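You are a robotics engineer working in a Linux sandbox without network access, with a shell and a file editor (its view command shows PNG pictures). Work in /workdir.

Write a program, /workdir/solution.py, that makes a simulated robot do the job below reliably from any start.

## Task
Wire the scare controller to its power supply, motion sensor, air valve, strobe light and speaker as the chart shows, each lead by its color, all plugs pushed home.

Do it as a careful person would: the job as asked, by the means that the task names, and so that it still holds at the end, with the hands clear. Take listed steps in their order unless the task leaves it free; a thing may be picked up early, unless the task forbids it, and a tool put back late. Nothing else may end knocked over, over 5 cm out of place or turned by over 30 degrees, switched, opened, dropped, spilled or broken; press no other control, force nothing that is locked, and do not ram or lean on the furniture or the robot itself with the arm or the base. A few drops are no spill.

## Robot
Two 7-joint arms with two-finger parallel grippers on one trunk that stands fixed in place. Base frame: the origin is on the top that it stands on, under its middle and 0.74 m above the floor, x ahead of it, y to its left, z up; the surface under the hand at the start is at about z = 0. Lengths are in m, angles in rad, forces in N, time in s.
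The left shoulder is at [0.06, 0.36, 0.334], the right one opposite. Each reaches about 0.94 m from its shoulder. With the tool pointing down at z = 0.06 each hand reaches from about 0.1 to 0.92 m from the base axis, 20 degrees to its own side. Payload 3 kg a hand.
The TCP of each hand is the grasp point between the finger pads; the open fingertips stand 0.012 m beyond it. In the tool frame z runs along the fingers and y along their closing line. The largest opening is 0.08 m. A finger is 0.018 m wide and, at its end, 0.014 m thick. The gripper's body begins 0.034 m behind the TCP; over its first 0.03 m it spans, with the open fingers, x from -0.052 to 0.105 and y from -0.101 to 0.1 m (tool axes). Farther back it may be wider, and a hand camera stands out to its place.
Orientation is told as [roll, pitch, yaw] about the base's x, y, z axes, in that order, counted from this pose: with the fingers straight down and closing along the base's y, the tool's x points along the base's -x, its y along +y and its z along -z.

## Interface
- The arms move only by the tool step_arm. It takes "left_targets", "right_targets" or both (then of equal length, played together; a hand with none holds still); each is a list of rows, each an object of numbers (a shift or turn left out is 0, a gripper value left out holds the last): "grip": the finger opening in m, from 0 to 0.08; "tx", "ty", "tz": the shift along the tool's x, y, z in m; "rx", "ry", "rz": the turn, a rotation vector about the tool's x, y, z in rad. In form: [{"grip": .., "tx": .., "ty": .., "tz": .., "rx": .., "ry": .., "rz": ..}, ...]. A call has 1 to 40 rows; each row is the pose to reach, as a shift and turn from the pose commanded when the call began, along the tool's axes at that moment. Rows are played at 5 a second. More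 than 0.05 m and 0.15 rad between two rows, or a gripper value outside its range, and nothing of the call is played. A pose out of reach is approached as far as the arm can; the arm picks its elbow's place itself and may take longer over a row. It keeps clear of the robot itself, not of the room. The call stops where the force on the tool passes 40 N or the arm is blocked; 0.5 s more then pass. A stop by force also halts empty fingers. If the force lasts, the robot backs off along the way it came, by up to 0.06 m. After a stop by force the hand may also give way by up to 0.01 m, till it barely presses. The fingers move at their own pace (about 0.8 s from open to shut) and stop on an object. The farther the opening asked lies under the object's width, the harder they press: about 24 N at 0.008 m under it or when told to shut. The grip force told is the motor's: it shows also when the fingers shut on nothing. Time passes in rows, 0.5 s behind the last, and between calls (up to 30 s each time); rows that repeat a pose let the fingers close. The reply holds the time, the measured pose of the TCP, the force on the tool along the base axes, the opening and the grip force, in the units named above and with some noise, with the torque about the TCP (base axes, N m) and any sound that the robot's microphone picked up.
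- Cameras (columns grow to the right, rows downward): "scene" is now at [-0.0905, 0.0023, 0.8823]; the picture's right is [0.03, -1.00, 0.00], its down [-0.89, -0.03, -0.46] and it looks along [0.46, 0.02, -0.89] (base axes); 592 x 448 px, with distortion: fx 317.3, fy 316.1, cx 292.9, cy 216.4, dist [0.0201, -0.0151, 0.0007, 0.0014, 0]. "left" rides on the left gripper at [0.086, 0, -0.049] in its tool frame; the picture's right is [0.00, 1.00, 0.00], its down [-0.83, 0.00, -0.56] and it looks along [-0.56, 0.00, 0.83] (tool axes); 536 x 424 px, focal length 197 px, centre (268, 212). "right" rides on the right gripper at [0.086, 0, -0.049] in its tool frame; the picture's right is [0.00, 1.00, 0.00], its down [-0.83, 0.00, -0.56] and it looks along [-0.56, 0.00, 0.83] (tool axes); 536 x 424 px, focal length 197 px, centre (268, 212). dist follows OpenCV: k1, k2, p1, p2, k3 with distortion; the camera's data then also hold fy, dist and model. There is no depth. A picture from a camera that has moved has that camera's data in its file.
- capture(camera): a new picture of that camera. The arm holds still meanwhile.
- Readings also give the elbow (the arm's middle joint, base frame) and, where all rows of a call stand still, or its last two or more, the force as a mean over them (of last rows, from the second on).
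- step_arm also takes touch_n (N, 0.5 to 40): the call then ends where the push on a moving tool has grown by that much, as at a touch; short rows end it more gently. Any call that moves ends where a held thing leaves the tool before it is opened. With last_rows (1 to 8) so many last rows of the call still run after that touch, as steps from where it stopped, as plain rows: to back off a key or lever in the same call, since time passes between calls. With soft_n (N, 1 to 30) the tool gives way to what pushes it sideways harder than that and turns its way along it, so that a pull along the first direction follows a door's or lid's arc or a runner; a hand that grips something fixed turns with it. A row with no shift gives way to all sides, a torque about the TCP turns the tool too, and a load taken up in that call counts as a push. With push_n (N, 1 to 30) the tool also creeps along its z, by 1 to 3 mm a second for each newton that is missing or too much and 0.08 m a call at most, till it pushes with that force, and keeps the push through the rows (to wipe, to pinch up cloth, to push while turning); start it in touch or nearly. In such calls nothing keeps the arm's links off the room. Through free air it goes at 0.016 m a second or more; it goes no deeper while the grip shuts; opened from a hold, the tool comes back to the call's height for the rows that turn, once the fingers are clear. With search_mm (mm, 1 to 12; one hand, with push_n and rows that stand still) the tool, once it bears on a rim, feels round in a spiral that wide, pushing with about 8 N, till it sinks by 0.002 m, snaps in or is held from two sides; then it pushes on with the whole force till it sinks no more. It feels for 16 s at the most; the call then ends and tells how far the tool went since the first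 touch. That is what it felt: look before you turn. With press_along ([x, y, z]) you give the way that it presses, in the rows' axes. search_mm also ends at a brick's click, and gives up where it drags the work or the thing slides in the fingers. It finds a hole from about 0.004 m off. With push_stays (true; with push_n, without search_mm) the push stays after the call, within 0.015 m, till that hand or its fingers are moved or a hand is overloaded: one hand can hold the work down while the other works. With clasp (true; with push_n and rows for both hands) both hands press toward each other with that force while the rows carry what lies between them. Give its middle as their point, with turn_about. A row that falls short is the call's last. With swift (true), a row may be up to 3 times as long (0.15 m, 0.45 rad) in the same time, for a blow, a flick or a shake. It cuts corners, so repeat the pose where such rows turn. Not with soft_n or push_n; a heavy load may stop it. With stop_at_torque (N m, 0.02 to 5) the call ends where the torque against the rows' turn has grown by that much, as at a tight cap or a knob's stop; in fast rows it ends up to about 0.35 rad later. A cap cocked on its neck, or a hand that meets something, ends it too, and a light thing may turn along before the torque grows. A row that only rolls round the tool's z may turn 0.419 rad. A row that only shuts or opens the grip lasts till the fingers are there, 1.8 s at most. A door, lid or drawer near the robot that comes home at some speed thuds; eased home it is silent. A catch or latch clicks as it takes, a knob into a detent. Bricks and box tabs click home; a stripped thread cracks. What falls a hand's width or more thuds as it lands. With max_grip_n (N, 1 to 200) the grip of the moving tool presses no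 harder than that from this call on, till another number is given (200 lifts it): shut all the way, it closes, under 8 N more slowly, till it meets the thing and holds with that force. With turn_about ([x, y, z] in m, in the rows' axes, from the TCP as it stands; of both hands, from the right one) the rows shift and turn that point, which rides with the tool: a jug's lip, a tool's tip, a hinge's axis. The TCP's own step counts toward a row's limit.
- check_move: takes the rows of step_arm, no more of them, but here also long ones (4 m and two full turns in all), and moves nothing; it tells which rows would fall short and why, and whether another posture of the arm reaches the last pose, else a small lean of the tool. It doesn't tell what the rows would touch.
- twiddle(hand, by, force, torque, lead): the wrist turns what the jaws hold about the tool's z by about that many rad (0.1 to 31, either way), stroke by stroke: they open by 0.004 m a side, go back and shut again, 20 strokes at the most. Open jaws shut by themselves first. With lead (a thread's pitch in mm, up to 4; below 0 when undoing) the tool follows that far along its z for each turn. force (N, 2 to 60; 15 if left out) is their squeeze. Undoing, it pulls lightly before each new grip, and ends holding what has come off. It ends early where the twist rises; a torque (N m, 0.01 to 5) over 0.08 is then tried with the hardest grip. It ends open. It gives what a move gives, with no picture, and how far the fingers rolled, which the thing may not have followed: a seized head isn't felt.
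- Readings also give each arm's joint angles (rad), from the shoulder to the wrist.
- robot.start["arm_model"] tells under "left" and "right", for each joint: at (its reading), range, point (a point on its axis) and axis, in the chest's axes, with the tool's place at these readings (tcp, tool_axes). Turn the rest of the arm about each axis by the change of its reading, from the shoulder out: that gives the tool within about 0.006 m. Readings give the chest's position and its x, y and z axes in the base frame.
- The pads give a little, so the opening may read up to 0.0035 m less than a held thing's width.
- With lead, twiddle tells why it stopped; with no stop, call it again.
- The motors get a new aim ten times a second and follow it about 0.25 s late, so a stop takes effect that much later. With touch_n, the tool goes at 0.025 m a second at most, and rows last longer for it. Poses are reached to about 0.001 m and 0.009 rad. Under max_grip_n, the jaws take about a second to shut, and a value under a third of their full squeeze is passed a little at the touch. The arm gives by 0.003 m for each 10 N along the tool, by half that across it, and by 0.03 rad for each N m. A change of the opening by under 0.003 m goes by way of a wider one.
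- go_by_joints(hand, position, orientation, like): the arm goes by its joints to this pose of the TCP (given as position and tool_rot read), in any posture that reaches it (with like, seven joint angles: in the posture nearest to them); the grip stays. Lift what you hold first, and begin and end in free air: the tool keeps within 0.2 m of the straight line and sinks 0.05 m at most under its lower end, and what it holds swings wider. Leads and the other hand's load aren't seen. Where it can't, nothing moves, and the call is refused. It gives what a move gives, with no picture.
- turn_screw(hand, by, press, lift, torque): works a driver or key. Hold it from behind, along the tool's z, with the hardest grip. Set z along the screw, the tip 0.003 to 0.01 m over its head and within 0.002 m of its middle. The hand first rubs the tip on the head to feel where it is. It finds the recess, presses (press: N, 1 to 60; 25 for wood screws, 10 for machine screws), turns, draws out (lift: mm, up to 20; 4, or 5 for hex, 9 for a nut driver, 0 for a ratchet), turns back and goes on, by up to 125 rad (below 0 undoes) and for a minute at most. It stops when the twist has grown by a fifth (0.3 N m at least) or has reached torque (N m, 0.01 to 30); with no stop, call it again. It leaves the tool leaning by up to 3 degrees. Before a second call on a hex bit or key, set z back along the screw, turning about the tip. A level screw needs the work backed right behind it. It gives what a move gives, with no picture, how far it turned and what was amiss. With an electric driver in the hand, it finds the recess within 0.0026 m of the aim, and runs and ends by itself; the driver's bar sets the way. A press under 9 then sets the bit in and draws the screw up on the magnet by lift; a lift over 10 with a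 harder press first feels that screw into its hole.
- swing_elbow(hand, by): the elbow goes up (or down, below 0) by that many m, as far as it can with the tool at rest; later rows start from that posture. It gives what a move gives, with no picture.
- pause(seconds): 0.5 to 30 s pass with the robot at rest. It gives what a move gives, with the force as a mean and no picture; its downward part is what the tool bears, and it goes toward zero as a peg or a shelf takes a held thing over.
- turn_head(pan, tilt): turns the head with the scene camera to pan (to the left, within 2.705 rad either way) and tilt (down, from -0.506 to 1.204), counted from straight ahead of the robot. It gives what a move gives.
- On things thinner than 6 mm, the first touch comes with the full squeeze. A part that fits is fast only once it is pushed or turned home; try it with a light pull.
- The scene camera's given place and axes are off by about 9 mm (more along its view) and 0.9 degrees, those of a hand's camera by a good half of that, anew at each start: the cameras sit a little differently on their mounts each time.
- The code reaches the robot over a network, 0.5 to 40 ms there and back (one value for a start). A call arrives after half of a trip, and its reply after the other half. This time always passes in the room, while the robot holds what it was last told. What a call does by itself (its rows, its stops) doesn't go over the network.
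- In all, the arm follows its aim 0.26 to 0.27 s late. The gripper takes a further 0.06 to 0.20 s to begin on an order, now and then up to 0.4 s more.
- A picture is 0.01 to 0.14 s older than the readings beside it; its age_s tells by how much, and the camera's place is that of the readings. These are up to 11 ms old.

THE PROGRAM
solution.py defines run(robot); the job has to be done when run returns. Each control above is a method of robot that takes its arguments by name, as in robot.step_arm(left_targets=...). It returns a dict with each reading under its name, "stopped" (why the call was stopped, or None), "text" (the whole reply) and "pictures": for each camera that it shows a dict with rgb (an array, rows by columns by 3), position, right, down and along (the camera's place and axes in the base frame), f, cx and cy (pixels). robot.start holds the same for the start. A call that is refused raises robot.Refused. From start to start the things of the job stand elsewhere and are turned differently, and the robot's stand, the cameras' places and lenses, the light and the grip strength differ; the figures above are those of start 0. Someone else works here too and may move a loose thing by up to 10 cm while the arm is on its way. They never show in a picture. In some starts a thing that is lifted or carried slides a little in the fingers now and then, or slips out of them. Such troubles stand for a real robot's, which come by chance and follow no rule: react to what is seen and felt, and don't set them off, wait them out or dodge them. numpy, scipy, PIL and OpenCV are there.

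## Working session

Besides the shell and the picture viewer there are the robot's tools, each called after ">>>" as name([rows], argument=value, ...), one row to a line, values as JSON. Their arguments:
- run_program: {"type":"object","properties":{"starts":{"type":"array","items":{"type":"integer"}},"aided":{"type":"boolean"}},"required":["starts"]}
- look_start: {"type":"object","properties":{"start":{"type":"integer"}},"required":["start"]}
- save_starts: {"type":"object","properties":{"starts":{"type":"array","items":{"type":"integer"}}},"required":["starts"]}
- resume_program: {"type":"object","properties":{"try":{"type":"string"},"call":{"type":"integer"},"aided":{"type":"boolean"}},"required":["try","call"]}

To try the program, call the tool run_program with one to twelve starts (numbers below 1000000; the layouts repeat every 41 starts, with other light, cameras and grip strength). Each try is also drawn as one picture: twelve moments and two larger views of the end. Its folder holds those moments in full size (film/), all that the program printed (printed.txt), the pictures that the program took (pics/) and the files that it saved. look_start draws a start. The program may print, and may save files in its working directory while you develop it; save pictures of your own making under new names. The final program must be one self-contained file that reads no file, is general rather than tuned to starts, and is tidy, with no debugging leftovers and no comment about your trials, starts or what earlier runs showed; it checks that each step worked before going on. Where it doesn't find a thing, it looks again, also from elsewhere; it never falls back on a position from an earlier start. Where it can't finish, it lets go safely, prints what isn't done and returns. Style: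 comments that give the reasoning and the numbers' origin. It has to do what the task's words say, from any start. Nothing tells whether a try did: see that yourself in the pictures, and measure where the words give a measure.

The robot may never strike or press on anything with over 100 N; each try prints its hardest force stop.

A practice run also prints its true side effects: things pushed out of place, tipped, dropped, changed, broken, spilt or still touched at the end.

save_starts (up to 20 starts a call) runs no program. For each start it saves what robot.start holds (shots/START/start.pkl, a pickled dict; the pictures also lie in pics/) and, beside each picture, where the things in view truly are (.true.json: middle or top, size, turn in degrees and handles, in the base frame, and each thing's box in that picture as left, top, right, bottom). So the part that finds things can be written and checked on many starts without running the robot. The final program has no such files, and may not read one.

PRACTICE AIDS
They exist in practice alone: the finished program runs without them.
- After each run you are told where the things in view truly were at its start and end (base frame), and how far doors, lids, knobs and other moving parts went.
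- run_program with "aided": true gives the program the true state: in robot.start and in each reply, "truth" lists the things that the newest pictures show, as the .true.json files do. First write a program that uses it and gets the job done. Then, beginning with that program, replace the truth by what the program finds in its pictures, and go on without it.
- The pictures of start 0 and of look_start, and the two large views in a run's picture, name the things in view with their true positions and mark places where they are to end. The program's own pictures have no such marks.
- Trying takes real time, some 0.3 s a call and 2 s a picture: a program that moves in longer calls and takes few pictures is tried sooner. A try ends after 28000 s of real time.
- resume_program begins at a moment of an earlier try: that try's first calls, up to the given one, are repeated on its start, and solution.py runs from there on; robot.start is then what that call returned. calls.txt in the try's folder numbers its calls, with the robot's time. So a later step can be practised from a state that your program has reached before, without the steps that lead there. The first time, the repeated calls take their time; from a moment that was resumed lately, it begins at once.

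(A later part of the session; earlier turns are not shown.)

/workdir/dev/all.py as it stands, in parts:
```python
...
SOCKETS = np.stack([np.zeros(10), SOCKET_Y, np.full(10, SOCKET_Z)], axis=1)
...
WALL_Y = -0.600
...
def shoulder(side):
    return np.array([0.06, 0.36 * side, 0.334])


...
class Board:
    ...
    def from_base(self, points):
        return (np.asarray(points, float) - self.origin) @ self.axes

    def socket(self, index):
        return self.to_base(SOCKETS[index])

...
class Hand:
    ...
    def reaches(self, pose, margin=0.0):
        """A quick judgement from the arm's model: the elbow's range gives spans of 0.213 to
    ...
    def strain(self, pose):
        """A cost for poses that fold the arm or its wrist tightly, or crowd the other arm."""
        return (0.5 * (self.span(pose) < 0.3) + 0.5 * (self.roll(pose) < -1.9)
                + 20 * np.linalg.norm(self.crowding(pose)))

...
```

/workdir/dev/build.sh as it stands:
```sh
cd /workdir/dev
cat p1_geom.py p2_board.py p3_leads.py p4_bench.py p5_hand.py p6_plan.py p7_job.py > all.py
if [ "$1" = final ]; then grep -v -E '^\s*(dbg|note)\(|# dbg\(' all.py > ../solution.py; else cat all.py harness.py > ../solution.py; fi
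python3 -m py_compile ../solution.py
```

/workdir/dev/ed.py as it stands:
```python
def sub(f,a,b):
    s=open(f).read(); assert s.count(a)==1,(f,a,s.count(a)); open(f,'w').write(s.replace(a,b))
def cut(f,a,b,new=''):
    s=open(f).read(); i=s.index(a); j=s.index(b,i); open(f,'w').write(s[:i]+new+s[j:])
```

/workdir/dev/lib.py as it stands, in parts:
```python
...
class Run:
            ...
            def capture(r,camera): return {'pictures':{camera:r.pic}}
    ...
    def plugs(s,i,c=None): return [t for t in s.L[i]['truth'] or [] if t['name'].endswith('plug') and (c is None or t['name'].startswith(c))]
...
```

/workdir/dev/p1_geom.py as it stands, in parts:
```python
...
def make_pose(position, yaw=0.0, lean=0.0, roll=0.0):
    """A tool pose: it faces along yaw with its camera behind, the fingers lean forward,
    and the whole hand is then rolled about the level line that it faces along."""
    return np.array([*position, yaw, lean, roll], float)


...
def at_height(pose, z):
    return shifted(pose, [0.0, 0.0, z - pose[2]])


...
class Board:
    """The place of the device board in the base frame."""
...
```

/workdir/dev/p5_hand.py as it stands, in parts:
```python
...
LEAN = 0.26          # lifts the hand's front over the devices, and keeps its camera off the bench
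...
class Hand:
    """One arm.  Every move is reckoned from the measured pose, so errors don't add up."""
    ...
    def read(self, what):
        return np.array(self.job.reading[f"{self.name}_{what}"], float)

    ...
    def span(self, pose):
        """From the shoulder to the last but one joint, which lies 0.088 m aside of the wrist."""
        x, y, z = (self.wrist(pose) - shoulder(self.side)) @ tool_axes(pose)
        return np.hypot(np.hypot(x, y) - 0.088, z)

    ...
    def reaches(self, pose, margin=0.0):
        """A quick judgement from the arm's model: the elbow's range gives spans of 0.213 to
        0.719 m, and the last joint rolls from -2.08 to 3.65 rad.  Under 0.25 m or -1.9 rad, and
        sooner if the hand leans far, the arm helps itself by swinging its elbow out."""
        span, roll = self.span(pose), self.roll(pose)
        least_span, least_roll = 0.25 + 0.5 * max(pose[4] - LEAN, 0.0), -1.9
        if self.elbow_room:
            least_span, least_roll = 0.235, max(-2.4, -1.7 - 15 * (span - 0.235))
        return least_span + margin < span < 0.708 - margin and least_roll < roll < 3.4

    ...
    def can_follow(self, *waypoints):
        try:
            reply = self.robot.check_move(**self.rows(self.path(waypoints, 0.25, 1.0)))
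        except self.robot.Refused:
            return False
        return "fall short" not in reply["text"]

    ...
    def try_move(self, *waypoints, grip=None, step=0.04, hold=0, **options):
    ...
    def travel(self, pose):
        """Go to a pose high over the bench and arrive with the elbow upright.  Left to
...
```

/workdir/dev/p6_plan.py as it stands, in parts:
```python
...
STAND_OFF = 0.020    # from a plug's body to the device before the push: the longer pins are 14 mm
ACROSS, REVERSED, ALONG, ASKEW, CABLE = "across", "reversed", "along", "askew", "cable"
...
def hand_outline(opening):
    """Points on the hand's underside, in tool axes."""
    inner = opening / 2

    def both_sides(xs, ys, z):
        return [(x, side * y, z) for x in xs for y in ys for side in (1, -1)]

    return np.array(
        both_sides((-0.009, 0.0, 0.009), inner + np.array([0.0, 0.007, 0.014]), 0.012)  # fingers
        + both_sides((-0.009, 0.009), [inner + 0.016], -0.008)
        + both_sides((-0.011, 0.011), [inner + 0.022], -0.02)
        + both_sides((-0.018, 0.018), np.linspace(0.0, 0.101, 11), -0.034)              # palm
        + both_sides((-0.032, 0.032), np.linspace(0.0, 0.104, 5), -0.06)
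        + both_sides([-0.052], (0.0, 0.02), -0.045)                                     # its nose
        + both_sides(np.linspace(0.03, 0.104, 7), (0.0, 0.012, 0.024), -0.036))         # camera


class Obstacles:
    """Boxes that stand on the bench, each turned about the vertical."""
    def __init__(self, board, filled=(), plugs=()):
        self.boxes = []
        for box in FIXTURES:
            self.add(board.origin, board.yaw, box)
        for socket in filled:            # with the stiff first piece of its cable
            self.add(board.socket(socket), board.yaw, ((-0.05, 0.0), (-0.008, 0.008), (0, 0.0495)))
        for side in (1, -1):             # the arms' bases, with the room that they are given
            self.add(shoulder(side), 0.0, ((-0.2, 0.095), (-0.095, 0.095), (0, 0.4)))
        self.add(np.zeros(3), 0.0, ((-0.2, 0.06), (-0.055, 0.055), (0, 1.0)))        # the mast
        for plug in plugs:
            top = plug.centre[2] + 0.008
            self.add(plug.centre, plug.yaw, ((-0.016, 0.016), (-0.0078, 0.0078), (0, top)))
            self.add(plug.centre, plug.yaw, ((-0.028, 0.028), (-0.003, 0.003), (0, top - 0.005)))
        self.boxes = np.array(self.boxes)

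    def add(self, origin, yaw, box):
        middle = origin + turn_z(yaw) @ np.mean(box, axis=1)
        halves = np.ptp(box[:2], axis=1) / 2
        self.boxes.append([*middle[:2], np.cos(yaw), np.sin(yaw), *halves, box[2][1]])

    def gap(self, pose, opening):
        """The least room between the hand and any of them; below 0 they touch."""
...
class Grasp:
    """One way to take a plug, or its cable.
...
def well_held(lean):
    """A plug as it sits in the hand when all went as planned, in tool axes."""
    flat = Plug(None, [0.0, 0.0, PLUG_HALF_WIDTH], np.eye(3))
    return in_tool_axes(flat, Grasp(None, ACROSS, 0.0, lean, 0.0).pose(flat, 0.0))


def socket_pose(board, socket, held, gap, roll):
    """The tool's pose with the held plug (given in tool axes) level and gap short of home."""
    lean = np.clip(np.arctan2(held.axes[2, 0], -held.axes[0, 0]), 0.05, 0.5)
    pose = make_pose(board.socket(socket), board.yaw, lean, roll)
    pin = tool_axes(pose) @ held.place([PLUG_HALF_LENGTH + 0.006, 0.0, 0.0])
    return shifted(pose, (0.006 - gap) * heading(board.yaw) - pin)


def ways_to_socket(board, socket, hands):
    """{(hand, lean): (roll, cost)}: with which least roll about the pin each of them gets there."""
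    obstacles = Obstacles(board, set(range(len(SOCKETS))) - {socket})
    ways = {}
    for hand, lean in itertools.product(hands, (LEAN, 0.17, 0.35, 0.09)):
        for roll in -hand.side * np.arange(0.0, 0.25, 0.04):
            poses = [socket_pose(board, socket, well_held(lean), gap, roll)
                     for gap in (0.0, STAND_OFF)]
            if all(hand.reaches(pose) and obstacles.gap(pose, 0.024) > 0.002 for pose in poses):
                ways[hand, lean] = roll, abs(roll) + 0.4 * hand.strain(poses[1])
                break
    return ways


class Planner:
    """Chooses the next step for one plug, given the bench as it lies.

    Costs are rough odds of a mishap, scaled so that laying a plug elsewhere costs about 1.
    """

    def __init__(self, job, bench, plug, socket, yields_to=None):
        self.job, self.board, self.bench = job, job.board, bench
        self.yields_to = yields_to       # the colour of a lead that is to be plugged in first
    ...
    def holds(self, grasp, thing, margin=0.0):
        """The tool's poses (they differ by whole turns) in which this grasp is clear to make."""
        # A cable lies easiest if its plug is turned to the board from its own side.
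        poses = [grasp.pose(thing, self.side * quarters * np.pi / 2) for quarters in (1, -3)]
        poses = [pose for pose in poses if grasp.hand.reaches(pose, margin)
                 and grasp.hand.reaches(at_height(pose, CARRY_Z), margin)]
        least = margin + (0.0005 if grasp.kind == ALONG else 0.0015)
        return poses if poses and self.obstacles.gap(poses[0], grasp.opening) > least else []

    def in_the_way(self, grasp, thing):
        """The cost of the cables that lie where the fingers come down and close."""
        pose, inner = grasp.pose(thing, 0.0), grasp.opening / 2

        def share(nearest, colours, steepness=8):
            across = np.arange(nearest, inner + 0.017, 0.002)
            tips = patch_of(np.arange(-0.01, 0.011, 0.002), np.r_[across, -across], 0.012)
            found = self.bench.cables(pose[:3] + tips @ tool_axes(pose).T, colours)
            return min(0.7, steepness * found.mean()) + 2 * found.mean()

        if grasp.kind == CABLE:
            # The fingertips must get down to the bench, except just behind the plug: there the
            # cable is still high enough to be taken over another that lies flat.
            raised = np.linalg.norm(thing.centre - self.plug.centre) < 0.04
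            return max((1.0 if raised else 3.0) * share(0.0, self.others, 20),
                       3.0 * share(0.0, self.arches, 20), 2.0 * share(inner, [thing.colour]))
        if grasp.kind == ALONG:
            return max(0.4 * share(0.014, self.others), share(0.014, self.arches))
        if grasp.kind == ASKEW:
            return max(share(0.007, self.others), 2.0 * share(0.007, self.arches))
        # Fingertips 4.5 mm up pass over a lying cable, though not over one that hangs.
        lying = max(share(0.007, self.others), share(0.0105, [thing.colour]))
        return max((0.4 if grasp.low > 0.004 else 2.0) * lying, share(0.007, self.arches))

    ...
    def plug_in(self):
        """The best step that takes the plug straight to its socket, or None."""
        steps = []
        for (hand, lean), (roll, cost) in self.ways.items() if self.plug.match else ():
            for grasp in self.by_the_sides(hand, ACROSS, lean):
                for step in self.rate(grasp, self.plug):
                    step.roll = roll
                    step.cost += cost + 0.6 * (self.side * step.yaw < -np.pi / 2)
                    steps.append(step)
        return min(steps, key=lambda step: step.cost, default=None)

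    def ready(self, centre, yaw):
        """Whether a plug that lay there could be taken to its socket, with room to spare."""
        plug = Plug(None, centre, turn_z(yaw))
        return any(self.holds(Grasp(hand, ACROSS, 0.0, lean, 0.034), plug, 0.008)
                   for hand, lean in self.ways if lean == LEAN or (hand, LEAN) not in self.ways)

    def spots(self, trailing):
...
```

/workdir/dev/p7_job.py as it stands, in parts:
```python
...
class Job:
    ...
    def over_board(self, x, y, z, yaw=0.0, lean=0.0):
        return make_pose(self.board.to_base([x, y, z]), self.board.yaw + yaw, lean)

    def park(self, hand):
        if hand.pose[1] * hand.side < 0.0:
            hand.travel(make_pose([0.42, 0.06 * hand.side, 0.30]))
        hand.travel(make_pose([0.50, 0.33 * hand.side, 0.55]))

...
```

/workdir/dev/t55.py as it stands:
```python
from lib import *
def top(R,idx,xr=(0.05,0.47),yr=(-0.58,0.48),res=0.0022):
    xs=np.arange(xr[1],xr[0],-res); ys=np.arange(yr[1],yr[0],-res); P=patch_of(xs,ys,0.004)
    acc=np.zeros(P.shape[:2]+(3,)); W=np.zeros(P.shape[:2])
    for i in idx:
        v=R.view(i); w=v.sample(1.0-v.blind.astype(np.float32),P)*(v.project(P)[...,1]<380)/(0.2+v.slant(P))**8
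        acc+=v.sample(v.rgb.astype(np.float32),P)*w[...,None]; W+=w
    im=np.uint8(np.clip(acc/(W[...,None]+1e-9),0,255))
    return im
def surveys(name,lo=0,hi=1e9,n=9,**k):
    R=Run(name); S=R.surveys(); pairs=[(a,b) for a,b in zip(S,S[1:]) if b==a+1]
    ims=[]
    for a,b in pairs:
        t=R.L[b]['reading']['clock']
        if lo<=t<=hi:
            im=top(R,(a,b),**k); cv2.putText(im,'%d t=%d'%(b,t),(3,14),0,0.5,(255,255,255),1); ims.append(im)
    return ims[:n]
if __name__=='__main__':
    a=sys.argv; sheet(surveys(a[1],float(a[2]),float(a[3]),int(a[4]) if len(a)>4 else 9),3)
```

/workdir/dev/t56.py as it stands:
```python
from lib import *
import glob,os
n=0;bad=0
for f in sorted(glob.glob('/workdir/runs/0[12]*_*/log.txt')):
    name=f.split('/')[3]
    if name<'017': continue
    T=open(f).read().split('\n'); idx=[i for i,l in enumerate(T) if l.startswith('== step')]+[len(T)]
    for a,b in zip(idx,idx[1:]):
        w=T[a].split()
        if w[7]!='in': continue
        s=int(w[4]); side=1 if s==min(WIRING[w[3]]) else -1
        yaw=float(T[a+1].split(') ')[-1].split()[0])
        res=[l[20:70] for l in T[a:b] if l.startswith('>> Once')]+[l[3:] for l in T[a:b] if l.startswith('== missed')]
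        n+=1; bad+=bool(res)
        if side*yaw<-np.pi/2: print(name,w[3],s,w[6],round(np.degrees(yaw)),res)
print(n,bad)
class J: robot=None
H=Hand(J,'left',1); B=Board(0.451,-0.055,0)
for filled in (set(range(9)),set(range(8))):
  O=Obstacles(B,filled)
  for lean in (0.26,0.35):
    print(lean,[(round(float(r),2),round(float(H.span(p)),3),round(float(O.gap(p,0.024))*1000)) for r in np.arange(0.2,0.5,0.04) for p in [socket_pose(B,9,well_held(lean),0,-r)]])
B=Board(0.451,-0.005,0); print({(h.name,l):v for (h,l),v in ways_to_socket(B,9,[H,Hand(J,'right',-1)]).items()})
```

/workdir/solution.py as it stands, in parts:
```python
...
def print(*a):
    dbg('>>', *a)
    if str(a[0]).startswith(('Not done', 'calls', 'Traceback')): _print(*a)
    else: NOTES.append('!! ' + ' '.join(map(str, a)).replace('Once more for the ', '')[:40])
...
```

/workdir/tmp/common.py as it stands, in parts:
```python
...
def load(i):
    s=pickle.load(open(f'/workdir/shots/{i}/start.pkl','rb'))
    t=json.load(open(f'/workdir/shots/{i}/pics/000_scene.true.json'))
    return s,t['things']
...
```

```bash
cd /workdir/dev; sed -i "s/if w\[7\]!='in'/if len(w)<8 or w[7]!='in'/" t56.py; python3 t56.py | tail -n +6
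```

```text
020_start14 black 3 r 258 []
020_start33 green 9 r 262 []
021_start18 green 9 r 202 [" green lead: the arm can't make that move"]
021_start18 green 9 r 202 [" green lead: the arm can't make that move"]
021_start18 green 9 r 172 []
021_start34 red 6 l -233 []
021_start57 green 9 r 163 []
023_start55 black 3 r 259 []
023_start63 green 9 r 261 []
025_start59 green 9 r 188 [" green lead: the arm can't make that move"]
025_start59 green 9 r 167 [' green lead: the plug did not go in', 'missed [ 1. -1. -1.]', 'missed [ 2. -1. -1.]', 'missed [ 2. -1. -1.]']
025_start59 green 9 r 258 [' green lead: the plug has tipped too far in the fi']
025_start59 green 9 r 258 [' green lead: the plug has tipped too far in the fi']
025_start59 green 9 r 260 [' green lead: the plug did not go in', 'missed [12.  0. -7.]', 'missed [ 7.  0. -6.]', 'missed [ 7.  0. -7.]']
025_start59 green 9 r 260 [' green lead: the plug did not go in', 'missed [14. -5. -1.]', 'missed [15.  2. -5.]', 'missed [15.  1. -6.]']
025_start59 green 9 r 249 [' green lead: a pose is out of reach']
025_start59 green 9 r 250 [' green lead: a pose is out of reach']
025_start74 green 9 r 197 []
825 82
0.26 [(0.2, 0.734, 5), (0.24, 0.728, 4), (0.28, 0.723, 0), (0.32, 0.718, -4), (0.36, 0.713, -7), (0.4, 0.709, -7), (0.44, 0.705, -7), (0.48, 0.701, -7)]
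0.35 [(0.2, 0.729, 6), (0.24, 0.724, 2), (0.28, 0.719, -2), (0.32, 0.714, -3), (0.36, 0.709, -3), (0.4, 0.705, -4), (0.44, 0.701, -4), (0.48, 0.698, -4)]
0.26 [(0.2, 0.734, 5), (0.24, 0.728, 5), (0.28, 0.723, 5), (0.32, 0.718, 2), (0.36, 0.713, 2), (0.4, 0.709, 2), (0.44, 0.705, 2), (0.48, 0.701, 2)]
0.35 [(0.2, 0.729, 6), (0.24, 0.724, 6), (0.28, 0.719, 6), (0.32, 0.714, 6), (0.36, 0.709, 6), (0.4, 0.705, 6), (0.44, 0.701, 6), (0.48, 0.698, 6)]
{('left', 0.26): (np.float64(-0.08), np.float64(0.08)), ('left', 0.17): (np.float64(-0.12), np.float64(0.12)), ('left', 0.35): (np.float64(-0.04), np.float64(0.04)), ('right', 0.17): (np.float64(0.0), np.float64(0.2)), ('right', 0.09): (np.float64(0.0), np.float64(0.2))}
```

```bash
cd /workdir/dev; grep -n -B3 'step 751.5' /workdir/runs/025_start59/log.txt | cut -c1-150; grep -n -B12 'step 814.7' /workdir/runs/025_start59/log.txt | cut -c1-110; grep '^sockets' /workdir/runs/025_start59/log.txt | sed -n '5p;10p'; cat > x_far.py <<'E'

def run(robot):
    job = Job(robot); B = job.board = Board(0.451, -0.0545, -0.0006); job.wiring = {}
    h = job.hands[0]; h.elbow_room = True
    job.park(job.hands[1]); job.hand = h
    h.travel(make_pose([0.42, 0.06, 0.30]))
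    h.try_move(job.over_board(-0.11, -0.25, 0.12, 0, 0.2), grip=0.015)
    for lean, roll in ((0.35, 0.36), (0.35, 0.32), (0.35, 0.28), (0.26, 0.32), (0.26, 0.36), (0.26, 0.40), (0.35, 0.42)):
        at = lambda g: socket_pose(B, 9, well_held(lean), g, -roll)
        can = h.can_follow(at_height(at(0.04), 0.09), at(0.04), at(-0.003))
        ok = h.try_move(at_height(at(0.04), 0.09), at(0.04), touch_n=5.0, step=0.02); f0 = h.read('ft_force')
        ok2 = h.try_move(at(0.03)) and h.try_move(at(0.02)) and h.try_move(at(0.0), step=0.002, touch_n=5.0)
        r = robot.capture(camera='left')
        print(lean, roll, round(h.span(at(0)), 3), can, ok, ok2, f0, h.read('ft_force'), ((h.pose - at(0)) * 1000).round(1), h.read('joint angles'), [(t['centre'], t['tilt']) for t in r['truth'] if t['name'] == 'blue plug' and t['centre'][1] < -0.3])
        h.try_move(at(0.01), at_height(at(0.01), 0.11))
E
cat p1_geom.py p2_board.py p3_leads.py p4_bench.py p5_hand.py p6_plan.py p7_job.py | grep -v -E '^\s*(dbg|note)\(|# dbg\(' > ../solution.py; cat x_far.py >> ../solution.py
```

```text
531-    #418 picture 92 right
532-option green 4 [0.2673 0.2888 0.007 ] 92 m0.90 c0.00 pinned None False (2.59, 'across', 'right', None)
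533-option green 9 [ 0.2834 -0.2548  0.007 ] -80 m0.89 c0.00 pinned None False (2.78, 'along', 'left', array([ 0.1892, -0.0972,  0.0217, -3.8598,  0.0
534:== step 751.5 green 4 across r in 2.59
562-    #441 r t=801.8 [0.4215, 0.0762, 0.22] [-0.004, 0.593, -0.003] F [0.8, 0.0, -0.2] w 0.0263    J [0.562,
563-    #442 r t=802.9 [0.4207, 0.0749, 0.2195] [0.004, 0.593, -0.001] F [0.0, -0.4, -0.2] w 0.0802    
564-    #443 picture 96 right
565-    #444 r t=804.6 [0.4212, -0.1587, 0.2206] [0.007, 0.593, 0.0] F [0.1, -0.7, 0.8] w 0.0802    
566-    #445 r t=806.2 [0.4216, -0.2741, 0.2207] [-0.007, 0.593, -0.002] F [-0.3, -0.5, 0.1] w 0.0802    
567-    #446 picture 97 right
568-option green 9 [ 0.285  -0.2571  0.007 ] -64 m0.86 c0.00 pinned None False (2.46, 'along', 'left', array([
569-    #447 r t=810.1 [0.4999, -0.3304, 0.55] [0.003, -0.003, -0.004] F [0.1, 0.6, -0.1] w 0.0802    J [0.075
570-    #448 l t=811.8 [0.4198, 0.0599, 0.3003] [0.004, -0.002, -0.002] F [-0.6, 0.5, 0.6] w 0.0801    J [0.67
571-    #449 l t=814.7 [0.3298, -0.2575, 0.1406] [-0.009, 0.599, -0.002] F [-0.3, 0.2, 0.8] w 0.0801    
572-    #450 picture 98 left
573-option green 9 [ 0.2857 -0.2578  0.007 ] -65 m0.90 c0.00 pinned None False (2.4, 'along', 'left', array([ 
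574:== step 814.7 green 9 along l move 2.4
sockets [5, 6, 7, 8, 9] [ 0.4511 -0.0547  0.    ] -0.000883418837869834 [ 4.1977 -2.1645 -2.2892  6.313  -1.6651  1.2114]
sockets [0, 1, 2, 3, 4] [ 0.451  -0.0545  0.    ] -0.000633307203166863 [-0.0073 -1.0678 -6.4101  4.3736 -1.5597 -0.7321]
```

>>> resume_program(try="025_start59", call=418, aided=true)

```text
start 59: the program ran to its end; ended at 828 s after 54 calls; force stops 0; side effects: none; picture: runs/026_start59/film.png
truly, at the start (base frame, m): yellow lead middle [0.334, -0.078, 0.003]; yellow plug middle [0.301, 0.16, 0.007], turned -173.0 degrees; yellow plug middle [0.365, -0.315, 0.007], turned 8.0 degrees; black lead middle [0.158, -0.139, 0.003]; black plug middle [0.118, 0.096, 0.007], turned 10.0 degrees; green lead middle [0.277, 0.016, 0.003]; green plug middle [0.267, 0.29, 0.007], turned 2.0 degrees; green plug middle [0.285, -0.259, 0.007], turned -178.0 degrees; blue lead middle [0.406, -0.251, 0.003]; blue plug middle [0.398, -0.013, 0.007], turned -178.0 degrees; blue plug middle [0.414, -0.489, 0.007], turned 2.0 degrees; red lead middle [0.281, -0.182, 0.003]; red plug middle [0.24, 0.052, 0.007], turned 10.0 degrees; red plug middle [0.321, -0.416, 0.007], turned 10.0 degrees; wiring chart middle [0.68, -0.059, 0.133], turned -89.0 degrees
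truly, at the end (base frame, m): yellow lead middle [0.34, 0.026, 0.021]; yellow plug middle [0.438, 0.115, 0.042], turned 90.0 degrees; yellow plug middle [0.438, 0.033, 0.042], turned 90.0 degrees; black lead middle [0.157, -0.14, 0.003]; black plug middle [0.118, 0.095, 0.007], turned -171.0 degrees; black plug middle [0.196, -0.374, 0.007], turned 10.0 degrees; green lead middle [0.269, 0.016, 0.003]; green plug middle [0.267, 0.29, 0.007], turned 2.0 degrees; green plug middle [0.284, -0.258, 0.007], turned -169.0 degrees; blue lead middle [0.34, -0.166, 0.025]; blue plug middle [0.436, -0.099, 0.042], turned 90.0 degrees; blue plug middle [0.435, -0.317, 0.04], turned 88.0 degrees; red lead middle [0.319, -0.193, 0.026]; red plug middle [0.436, -0.143, 0.043], turned -90.0 degrees; red plug middle [0.436, -0.225, 0.042], turned -76.0 degrees; wiring chart middle [0.68, -0.059, 0.133], turned -89.0 degrees
0.35 0.36 0.709 True True True [0.1 0.  0.1] [ 0.7  0.1 -0.4] [-0.5 -0.2 -0.2 -6.3  6.  -2. ] [ 1.112  1.325  0.058  0.803 -0.412  0.572  1.47 ] [([0.435, -0.317, 0.042], 90)]
0.35 0.32 0.713 True True True [ 0.5 -0.1 -0.7] [-0.7 -0.4 -0.4] [ 0.2 -1.2  0.7 -2.8 -0.8  2. ] [ 1.126  1.377  0.052  0.688 -0.38   0.675  1.428] [([0.435, -0.317, 0.042], 90)]
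0.35 0.28 0.718 True True True [ 0.7 -1.   0.3] [-0.3  0.2  0.2] [ 0.1  1.2 -0.1  3.6 -1.9 -0.1] [ 1.138  1.417  0.042  0.602 -0.358  0.756  1.403] [([0.435, -0.317, 0.042], 90)]
0.26 0.32 0.717 True True True [-0.4  0.  -1. ] [-0.5  0.   0.4] [ 0.3  0.6 -0.8  1.6 -6.   1.8] [ 1.094  1.415  0.113  0.611 -0.291  0.737  1.311] [([0.435, -0.317, 0.042], 90)]
0.26 0.36 0.712 True True True [ 0.   0.8 -0.5] [-0.1  0.3 -0.3] [ 0.1  0.3 -0.9 -1.   0.7  4.4] [ 1.07   1.363  0.143  0.726 -0.344  0.642  1.347] [([0.435, -0.317, 0.041], 91)]
0.26 0.4 0.708 True True True [-0.3 -0.4  0.7] [-1.9 -0.1  2.8] [-0.7 -0.7  0.7  6.6  1.3  7.4] [ 1.068  1.332  0.129  0.798 -0.332  0.571  1.367] [([0.435, -0.318, 0.041], 94)]
0.35 0.42 0.703 True True True [-0.8  0.7  0.4] [-3.2 -0.9  2.1] [-0.9 -0.1  0.7  7.6  1.6  7.7] [ 1.124  1.293  0.017  0.881 -0.372  0.48   1.494] [([0.435, -0.317, 0.04], 96)]
```

```bash
cd /workdir/dev; bash build.sh final; tail -5 ../solution.py; grep -n "reaches(" p*.py; python3 - <<'E'
import pickle
s=pickle.load(open('/workdir/shots/0/start.pkl','rb'))
print([ (j['range']) for j in s['arm_model']['left']['joints']] if 'joints' in s['arm_model']['left'] else s['arm_model']['left'].keys())
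E
```

```text
        state = "has not been pressed home" if socket in job.filled else "is not plugged in"
        print(f"Not done: the {job.colour_of(socket)} plug for socket {socket + 1} "
              f"from the left {state}.")
    if job.filled & job.felt == ALL_SOCKETS:
        print("All ten plugs sit where the chart shows them, and each was pressed home.")
p5_hand.py:61:    def reaches(self, pose, margin=0.0):
p6_plan.py:142:            if all(hand.reaches(pose) and obstacles.gap(pose, 0.024) > 0.002 for pose in poses):
p6_plan.py:183:        poses = [pose for pose in poses if grasp.hand.reaches(pose, margin)
p6_plan.py:184:                 and grasp.hand.reaches(at_height(pose, CARRY_Z), margin)]
p6_plan.py:395:                if grasp.hand.reaches(place, 0.02) and self.way_is_clear(step, place):
p7_job.py:133:            if (hand.reaches(pose, 0.015) and not hand.strain(pose)
p7_job.py:361:            if self.hand.reaches(pose, 0.005):
dict_keys(['at', 'range', 'point', 'axis', 'slides', 'tcp', 'tool_axes'])
```

```bash
cd /workdir/dev; cat > e6.py <<'E'
from ed import *
sub('p5_hand.py','span < 0.708 - margin','span < 0.715 - margin')
sub('p6_plan.py','both_sides((-0.018, 0.018), np.linspace(0.0, 0.101, 11), -0.034)              # palm','both_sides((-0.018, 0.0, 0.018), np.linspace(0.0, 0.101, 11), -0.034)         # palm')
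sub('p6_plan.py','''            self.add(board.socket(socket), board.yaw, ((-0.05, 0.0), (-0.008, 0.008), (0, 0.0495)))
''','''            for length, top in ((0.031, 0.049), (0.05, 0.045)):
                self.add(board.socket(socket), board.yaw, ((-length, 0), (-0.008, 0.008), (0, top)))
''')
sub('p6_plan.py','np.arange(0.0, 0.25, 0.04)','np.arange(0.0, 0.35, 0.04)')
sub('p6_plan.py','''        return any(self.holds(Grasp(hand, ACROSS, 0.0, lean, 0.034), plug, 0.008)
                   for hand, lean in self.ways if lean == LEAN or (hand, LEAN) not in self.ways)
''','''        return any(not self.loops(pose[3]) for hand, lean in self.ways
                   if lean == LEAN or (hand, LEAN) not in self.ways
                   for pose in self.holds(Grasp(hand, ACROSS, 0.0, lean, 0.034), plug, 0.008))
''')
sub('p6_plan.py','''step.cost += cost + 0.6 * (self.side * step.yaw < -np.pi / 2)''','''step.cost += cost + 1.2 * self.loops(step.yaw)''')
sub('p6_plan.py','''        # A cable lies easiest if its plug is turned to the board from its own side.
        poses = [grasp''','''        poses = [grasp''')
sub('p6_plan.py','''    def in_the_way(self, grasp, thing):''','''    def loops(self, yaw):
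        """Whether a plug that is taken at this yaw is turned to the board the wrong way round.
        That lays a loop in its cable, which may get between the plug and the socket."""
        return self.side * yaw < -np.pi / 2

    def in_the_way(self, grasp, thing):''')
E
python3 e6.py; cat > t57.py <<'E'
from lib import *
class J: robot=None
H=Hand(J,'left',1); H.elbow_room=True; G=Hand(J,'right',-1); B=Board(0.451,-0.055,0)
O=Obstacles(B,set(range(9)))
for lean in (0.26,0.35):
    print(lean,[(round(float(r),2),round(float(H.span(p)),4),round(float(O.gap(p,0.024))*1000,1)) for r in np.arange(0.24,0.45,0.04) for p in [socket_pose(B,9,well_held(lean),0,-r)]])
for by in (-0.057,-0.055,-0.053,-0.005,0.045,0.095):
  for bx in (0.45,0.452):
    B=Board(bx,by,0); G.elbow_room=by<0
    G.elbow_room=B.from_base(shoulder(-1))[1] > WALL_Y + 0.4
    for s in (9,0): print(bx,by,s,{(h.name[0],l):round(float(v[0]),2) for (h,l),v in ways_to_socket(B,s,[H,G]).items()})
E
python3 t57.py; cd /workdir/runs/025_start92; grep -n -E '^(== step|>>|== missed|== no)' log.txt | cut -c1-120 | awk '{printf "%s | ", $0} END {print ""}' | sed 's/== step //g; s/>> Once more for the //g' | cut -c1-2600
```

```text
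0.26 [(0.24, 0.7281, 5.5), (0.28, 0.7228, 4.3), (0.32, 0.7177, 0.0), (0.36, 0.713, -4.3), (0.4, 0.7086, -6.6), (0.44, 0.7046, -6.6)]
0.35 [(0.24, 0.7238, 5.7), (0.28, 0.7187, 2.4), (0.32, 0.7138, -1.9), (0.36, 0.7093, -3.2), (0.4, 0.7052, -4.8), (0.44, 0.7014, -6.2)]
0.45 -0.057 9 {('r', 0.26): 0.16, ('r', 0.17): 0.0, ('r', 0.09): 0.0}
0.45 -0.057 0 {('l', 0.26): -0.0, ('l', 0.17): -0.0, ('l', 0.35): -0.0, ('l', 0.09): -0.0, ('r', 0.26): 0.0, ('r', 0.17): 0.0, ('r', 0.35): 0.0, ('r', 0.09): 0.0}
0.452 -0.057 9 {('r', 0.26): 0.12, ('r', 0.17): 0.0, ('r', 0.09): 0.0}
0.452 -0.057 0 {('l', 0.26): -0.0, ('l', 0.17): -0.0, ('l', 0.35): -0.0, ('l', 0.09): -0.0, ('r', 0.26): 0.0, ('r', 0.17): 0.0, ('r', 0.35): 0.0, ('r', 0.09): 0.0}
0.45 -0.055 9 {('r', 0.26): 0.16, ('r', 0.17): 0.0, ('r', 0.09): 0.0}
0.45 -0.055 0 {('l', 0.26): -0.0, ('l', 0.17): -0.0, ('l', 0.35): -0.0, ('l', 0.09): -0.0, ('r', 0.26): 0.0, ('r', 0.17): 0.0, ('r', 0.35): 0.0, ('r', 0.09): 0.0}
0.452 -0.055 9 {('r', 0.26): 0.12, ('r', 0.17): 0.0, ('r', 0.09): 0.0}
0.452 -0.055 0 {('l', 0.26): -0.0, ('l', 0.17): -0.0, ('l', 0.35): -0.0, ('l', 0.09): -0.0, ('r', 0.26): 0.0, ('r', 0.17): 0.0, ('r', 0.35): 0.0, ('r', 0.09): 0.0}
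0.45 -0.053 9 {('r', 0.26): 0.16, ('r', 0.17): 0.0, ('r', 0.09): 0.0}
0.45 -0.053 0 {('l', 0.26): -0.0, ('l', 0.17): -0.0, ('l', 0.35): -0.0, ('l', 0.09): -0.0, ('r', 0.26): 0.0, ('r', 0.17): 0.0, ('r', 0.35): 0.0, ('r', 0.09): 0.0}
0.452 -0.053 9 {('r', 0.26): 0.12, ('r', 0.17): 0.0, ('r', 0.09): 0.0}
0.452 -0.053 0 {('l', 0.26): -0.0, ('l', 0.17): -0.0, ('l', 0.35): -0.0, ('l', 0.09): -0.0, ('r', 0.26): 0.0, ('r', 0.17): 0.0, ('r', 0.35): 0.0, ('r', 0.09): 0.0}
0.45 -0.005 9 {('l', 0.26): -0.04, ('l', 0.17): -0.08, ('l', 0.35): -0.0, ('r', 0.17): 0.0, ('r', 0.09): 0.0}
0.45 -0.005 0 {('l', 0.26): -0.0, ('l', 0.17): -0.0, ('l', 0.35): -0.0, ('l', 0.09): -0.0, ('r', 0.26): 0.0, ('r', 0.17): 0.0, ('r', 0.35): 0.0, ('r', 0.09): 0.0}
0.452 -0.005 9 {('l', 0.26): -0.04, ('l', 0.17): -0.08, ('l', 0.35): -0.0, ('r', 0.17): 0.0, ('r', 0.09): 0.0}
0.452 -0.005 0 {('l', 0.26): -0.0, ('l', 0.17): -0.0, ('l', 0.35): -0.0, ('l', 0.09): -0.0, ('r', 0.26): 0.0, ('r', 0.17): 0.0, ('r', 0.35): 0.0, ('r', 0.09): 0.0}
0.45 0.045 9 {('l', 0.26): -0.0, ('l', 0.17): -0.0, ('l', 0.35): -0.0, ('l', 0.09): -0.0, ('r', 0.17): 0.0, ('r', 0.09): 0.0}
0.45 0.045 0 {('l', 0.26): -0.0, ('l', 0.17): -0.0, ('l', 0.09): -0.0, ('r', 0.26): 0.0, ('r', 0.17): 0.0, ('r', 0.35): 0.0, ('r', 0.09): 0.0}
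0.452 0.045 9 {('l', 0.26): -0.0, ('l', 0.17): -0.0, ('l', 0.35): -0.0, ('l', 0.09): -0.0, ('r', 0.17): 0.0, ('r', 0.09): 0.0}
0.452 0.045 0 {('l', 0.26): -0.0, ('l', 0.17): -0.0, ('l', 0.35): -0.0, ('l', 0.09): -0.0, ('r', 0.26): 0.0, ('r', 0.17): 0.0, ('r', 0.35): 0.0, ('r', 0.09): 0.0}
0.45 0.095 9 {('l', 0.26): -0.0, ('l', 0.17): -0.0, ('l', 0.35): -0.0, ('l', 0.09): -0.0, ('r', 0.17): 0.0, ('r', 0.09): 0.0}
0.45 0.095 0 {('l', 0.26): -0.0, ('l', 0.17): -0.0, ('l', 0.35): -0.32, ('l', 0.09): -0.0, ('r', 0.26): 0.0, ('r', 0.17): 0.04, ('r', 0.35): 0.0}
0.452 0.095 9 {('l', 0.26): -0.0, ('l', 0.17): -0.0, ('l', 0.35): -0.0, ('l', 0.09): -0.0, ('r', 0.26): 0.0, ('r', 0.17): 0.0, ('r', 0.09): 0.0}
0.452 0.095 0 {('l', 0.26): -0.0, ('l', 0.17): -0.0, ('l', 0.35): -0.24, ('l', 0.09): -0.0, ('r', 0.26): 0.0, ('r', 0.17): 0.04, ('r', 0.35): 0.0}
50:52.6 blue 8 along l move 1.48 | 75:87.8 blue 5 along r move 1.96 | 104:129.2 green 9 across l move 0.71 | 129:163.6 blue 8 across l in 0.49 | 166:215.6 blue 5 across r in 0.33 | 207:274.8 yellow 1 cable r move 2.75 | 241:320.6 yellow 1 across r in 0.47 | 283:377.0 yellow 2 along r move 1.66 | 312:418.4 yellow 2 across l in 0.86 | 326:yellow lead: the plug has tipped too far in the fingers | 340:466.1 yellow 2 cable r move 2.71 | 379:523.9 yellow 2 across l in 5.38 | 389:yellow lead: the plug is not where it was | 405:564.4 yellow 2 cable r move 6.6 | 419:== stepping over | 422:yellow lead: it snagged on something | 441:617.2 yellow 2 across r in 6.4 | 454:yellow lead: it snagged on something | 470:659.5 yellow 2 along r move 7.04 | 481:yellow lead: a finger landed on something | 494:686.4 yellow 2 across r in 7.64 | 507:yellow lead: it snagged on something | 523:726.4 yellow 2 reversed r move 6.52 | 539:yellow lead: stopped in row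 8 (right hand): the held thing left the tool; the commanded pose is | 555:769.5 green 9 across l in 0.44 | 592:831.6 green 4 cable r move 5.82 | 604:green lead: the fingers shut to 0.0000 m | 617:859.0 green 4 cable l move 6.56 | 648:903.2 green 4 across r in 0.94 | 688:964.5 black 3 across l in 2.2 | 718:1019.2 black 0 along r move 6.36 | 751:1064.1 black 0 cable r move 3.65 | 763:== stepping over | 766:black lead: it snagged on something | 778:1108.5 black 0 cable r move 3.57 | 793:== stepping over | 796:black lead: it snagged on something | 831:1185.3 black 0 cable l move 5.54 | 837:black lead: the cable is not where it was | 848:1202.9 black 0 cable l move 7.67 | 854:black lead: the cable is not where it was | 865:1220.2 black 0 askew l move 8.13 | 878:black lead: the fingers shut to 0.0001 m | 889:1244.7 black 0 cable l move 9.1 | 893:black lead: the cable is not where it was | 904:1261.0 black 0 askew l move 9.44 | 917:black lead: the fingers shut to 0.0000 m | 930:1286.3 red 7 across l in 0.99 | 967:1343.6 red 6 across r in 0.02 | 1014:== no step | 1033:== no step | 1054:== no step | 1074:== no step | 1093:== no step | 1114:== no step | 1189:>> Not done: the black plug for socket 1 from the left is not plugged in. | 1190:>> Not done: the yellow plug for socket 3 from the left is not plugged in. | 1191:>> calls 935 checks 31 real s 2124 clock 1630.2 elbow -0.3946 | 
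```

```bash
cd /workdir/dev; cat > e7.py <<'E'
from ed import *
sub('p6_plan.py','both_sides((-0.018, 0.0, 0.018), np.linspace(0.0, 0.101, 11), -0.034)         # palm','both_sides((-0.018, 0.018), np.linspace(0.0, 0.101, 11), -0.034)              # palm')
sub('p6_plan.py','''            for length, top in ((0.031, 0.049), (0.05, 0.045)):
                self.add(board.socket(socket), board.yaw, ((-length, 0), (-0.008, 0.008), (0, top)))
''','''            self.add(board.socket(socket), board.yaw, ((-0.05, 0.0), (-0.008, 0.008), (0, 0.0495)))
''')
cut('p6_plan.py','def ways_to_socket(','class Planner','''def ways_to_socket(board, socket, hands):
    """{(hand, lean): (roll, cost)}: with which least roll about the pin each of them gets there.

    A roll brings the wrist nearer to the shoulder, but the palm's corner down to the other plugs.
    That corner is round, and so has some 5 mm more room than the outline tells.
    """
    bare, wired = Obstacles(board), Obstacles(board, set(range(len(SOCKETS))) - {socket})
    ways = {}
    for hand, lean in itertools.product(hands, (LEAN, 0.17, 0.35, 0.09)):
        for roll in -hand.side * np.arange(0.0, 0.37, 0.02):
            poses = [socket_pose(board, socket, well_held(lean), gap, roll)
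                     for gap in (0.0, STAND_OFF)]
            if all(hand.reaches(pose) and bare.gap(pose, 0.024) > 0.002
                   and wired.gap(pose, 0.024) > -0.0035 for pose in poses):
                ways[hand, lean] = roll, abs(roll) + 0.4 * hand.strain(poses[1])
                break
    return ways


''')
E
python3 e7.py; python3 t57.py | grep ' 9 ' | head -8; python3 t55.py 025_start92 260 780 12; grep -E '^(== step|room)' /workdir/runs/025_start92/log.txt | sed -n '5,12p' | cut -c1-170;  sed -n '312,328p' /workdir/runs/025_start92/log.txt | cut -c1-170
```

```text
0.45 -0.057 9 {('l', 0.35): -0.34, ('r', 0.26): 0.14, ('r', 0.17): 0.0, ('r', 0.09): 0.0}
0.452 -0.057 9 {('l', 0.35): -0.34, ('r', 0.26): 0.1, ('r', 0.17): 0.0, ('r', 0.09): 0.0}
0.45 -0.055 9 {('l', 0.35): -0.32, ('r', 0.26): 0.16, ('r', 0.17): 0.0, ('r', 0.09): 0.0}
0.452 -0.055 9 {('l', 0.35): -0.32, ('r', 0.26): 0.1, ('r', 0.17): 0.0, ('r', 0.09): 0.0}
0.45 -0.053 9 {('l', 0.35): -0.3, ('r', 0.26): 0.16, ('r', 0.17): 0.0, ('r', 0.09): 0.0}
0.452 -0.053 9 {('l', 0.35): -0.3, ('r', 0.26): 0.12, ('r', 0.17): 0.0, ('r', 0.09): 0.0}
0.45 -0.005 9 {('l', 0.26): -0.04, ('l', 0.17): -0.08, ('l', 0.35): -0.0, ('r', 0.17): 0.0, ('r', 0.09): 0.0}
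0.452 -0.005 9 {('l', 0.26): -0.04, ('l', 0.17): -0.08, ('l', 0.35): -0.0, ('r', 0.26): 0.34, ('r', 0.17): 0.0, ('r', 0.09): 0.0}
== step 163.6 blue 8 across l in 0.49
== step 215.6 blue 5 across r in 0.33
== step 274.8 yellow 1 cable r move 2.75
== step 320.6 yellow 1 across r in 0.47
== step 377.0 yellow 2 along r move 1.66
== step 418.4 yellow 2 across l in 0.86
== step 466.1 yellow 2 cable r move 2.71
== step 523.9 yellow 2 across l in 5.38
== step 418.4 yellow 2 across l in 0.86
Grasp(hand=<<run_path>.Hand object at 0x7ff68e3cdbe0>, kind='across', turn=0.0, lean=0.09, opening=0.028, low=0.0045, offset=(0.0, 0.0), cost=0.35) -1.3781312352539024 -0
    #249 l t=424.2 [0.2974, 0.0461, 0.1063] [0.003, -0.086, -1.377] F [0.3, 0.5, -0.4] w 0.028    
    #250 picture 54 left
aim 1 [0.2962 0.0446 0.0078] [-79.3015  -0.6449] m0.83 c0.00 ERR [ 2.5  0.2 -5.2] tilt 80/91 yaw -156.0
    #251 l t=425.6 [0.2945, 0.0452, 0.0503] [-0.004, -0.089, -1.386] F [0.0, -0.2, -0.5] w 0.028    
    #252 picture 55 left
aim 2 [0.2963 0.0461 0.0116] [-78.7575  -6.8372] m0.89 c0.00 ERR [ 1.1  0.5 -1.5] tilt 80/97 yaw -156.0
    #253 l t=426.6 [0.2961, 0.0476, 0.0394] [0.002, -0.096, -1.377] F [-0.2, 0.5, 0.2] w 0.028    
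    #254 l t=429.1 [0.298, 0.0467, 0.022] [0.003, -0.085, -1.377] F [0.0, -0.2, 0.7] w 0.028 {'touch_n': 3.0}   
    #255 l t=430.3 [0.2977, 0.0467, 0.0222] [-0.002, -0.085, -1.372] F [0.4, 0.0, 0.3] w 0.0148    
    #256 l t=439.6 [0.3407, 0.1831, 0.1043] [-0.004, 0.498, -0.007] F [-0.3, 0.9, -0.4] w 0.0148 {'touch_n': 4.0}   
    #257 picture 56 left
held [ 0.0006 -0.0014  0.0105] 11.70759686796625 prior ERR [3.3 0.1 0.2] tilt 63/130 yaw -74.0 seen ERR [-3.6  0.5  1.9] tilt 63/115 yaw -74.0 m0.92 c0.00
>> Once more for the yellow lead: the plug has tipped too far in the fingers
    #258 l t=449.0 [0.2977, 0.0462, 0.0358] [0.0, -0.082, -1.363] F [-0.8, -0.2, 0.6] w 0.0149 {'touch_n': 12.0}   
    #259 l t=451.1 [0.298, 0.0469, 0.0233] [-0.002, -0.082, -1.363] F [-0.4, 0.4, 0.8] w 0.0149 {'touch_n': 4.0}   
```

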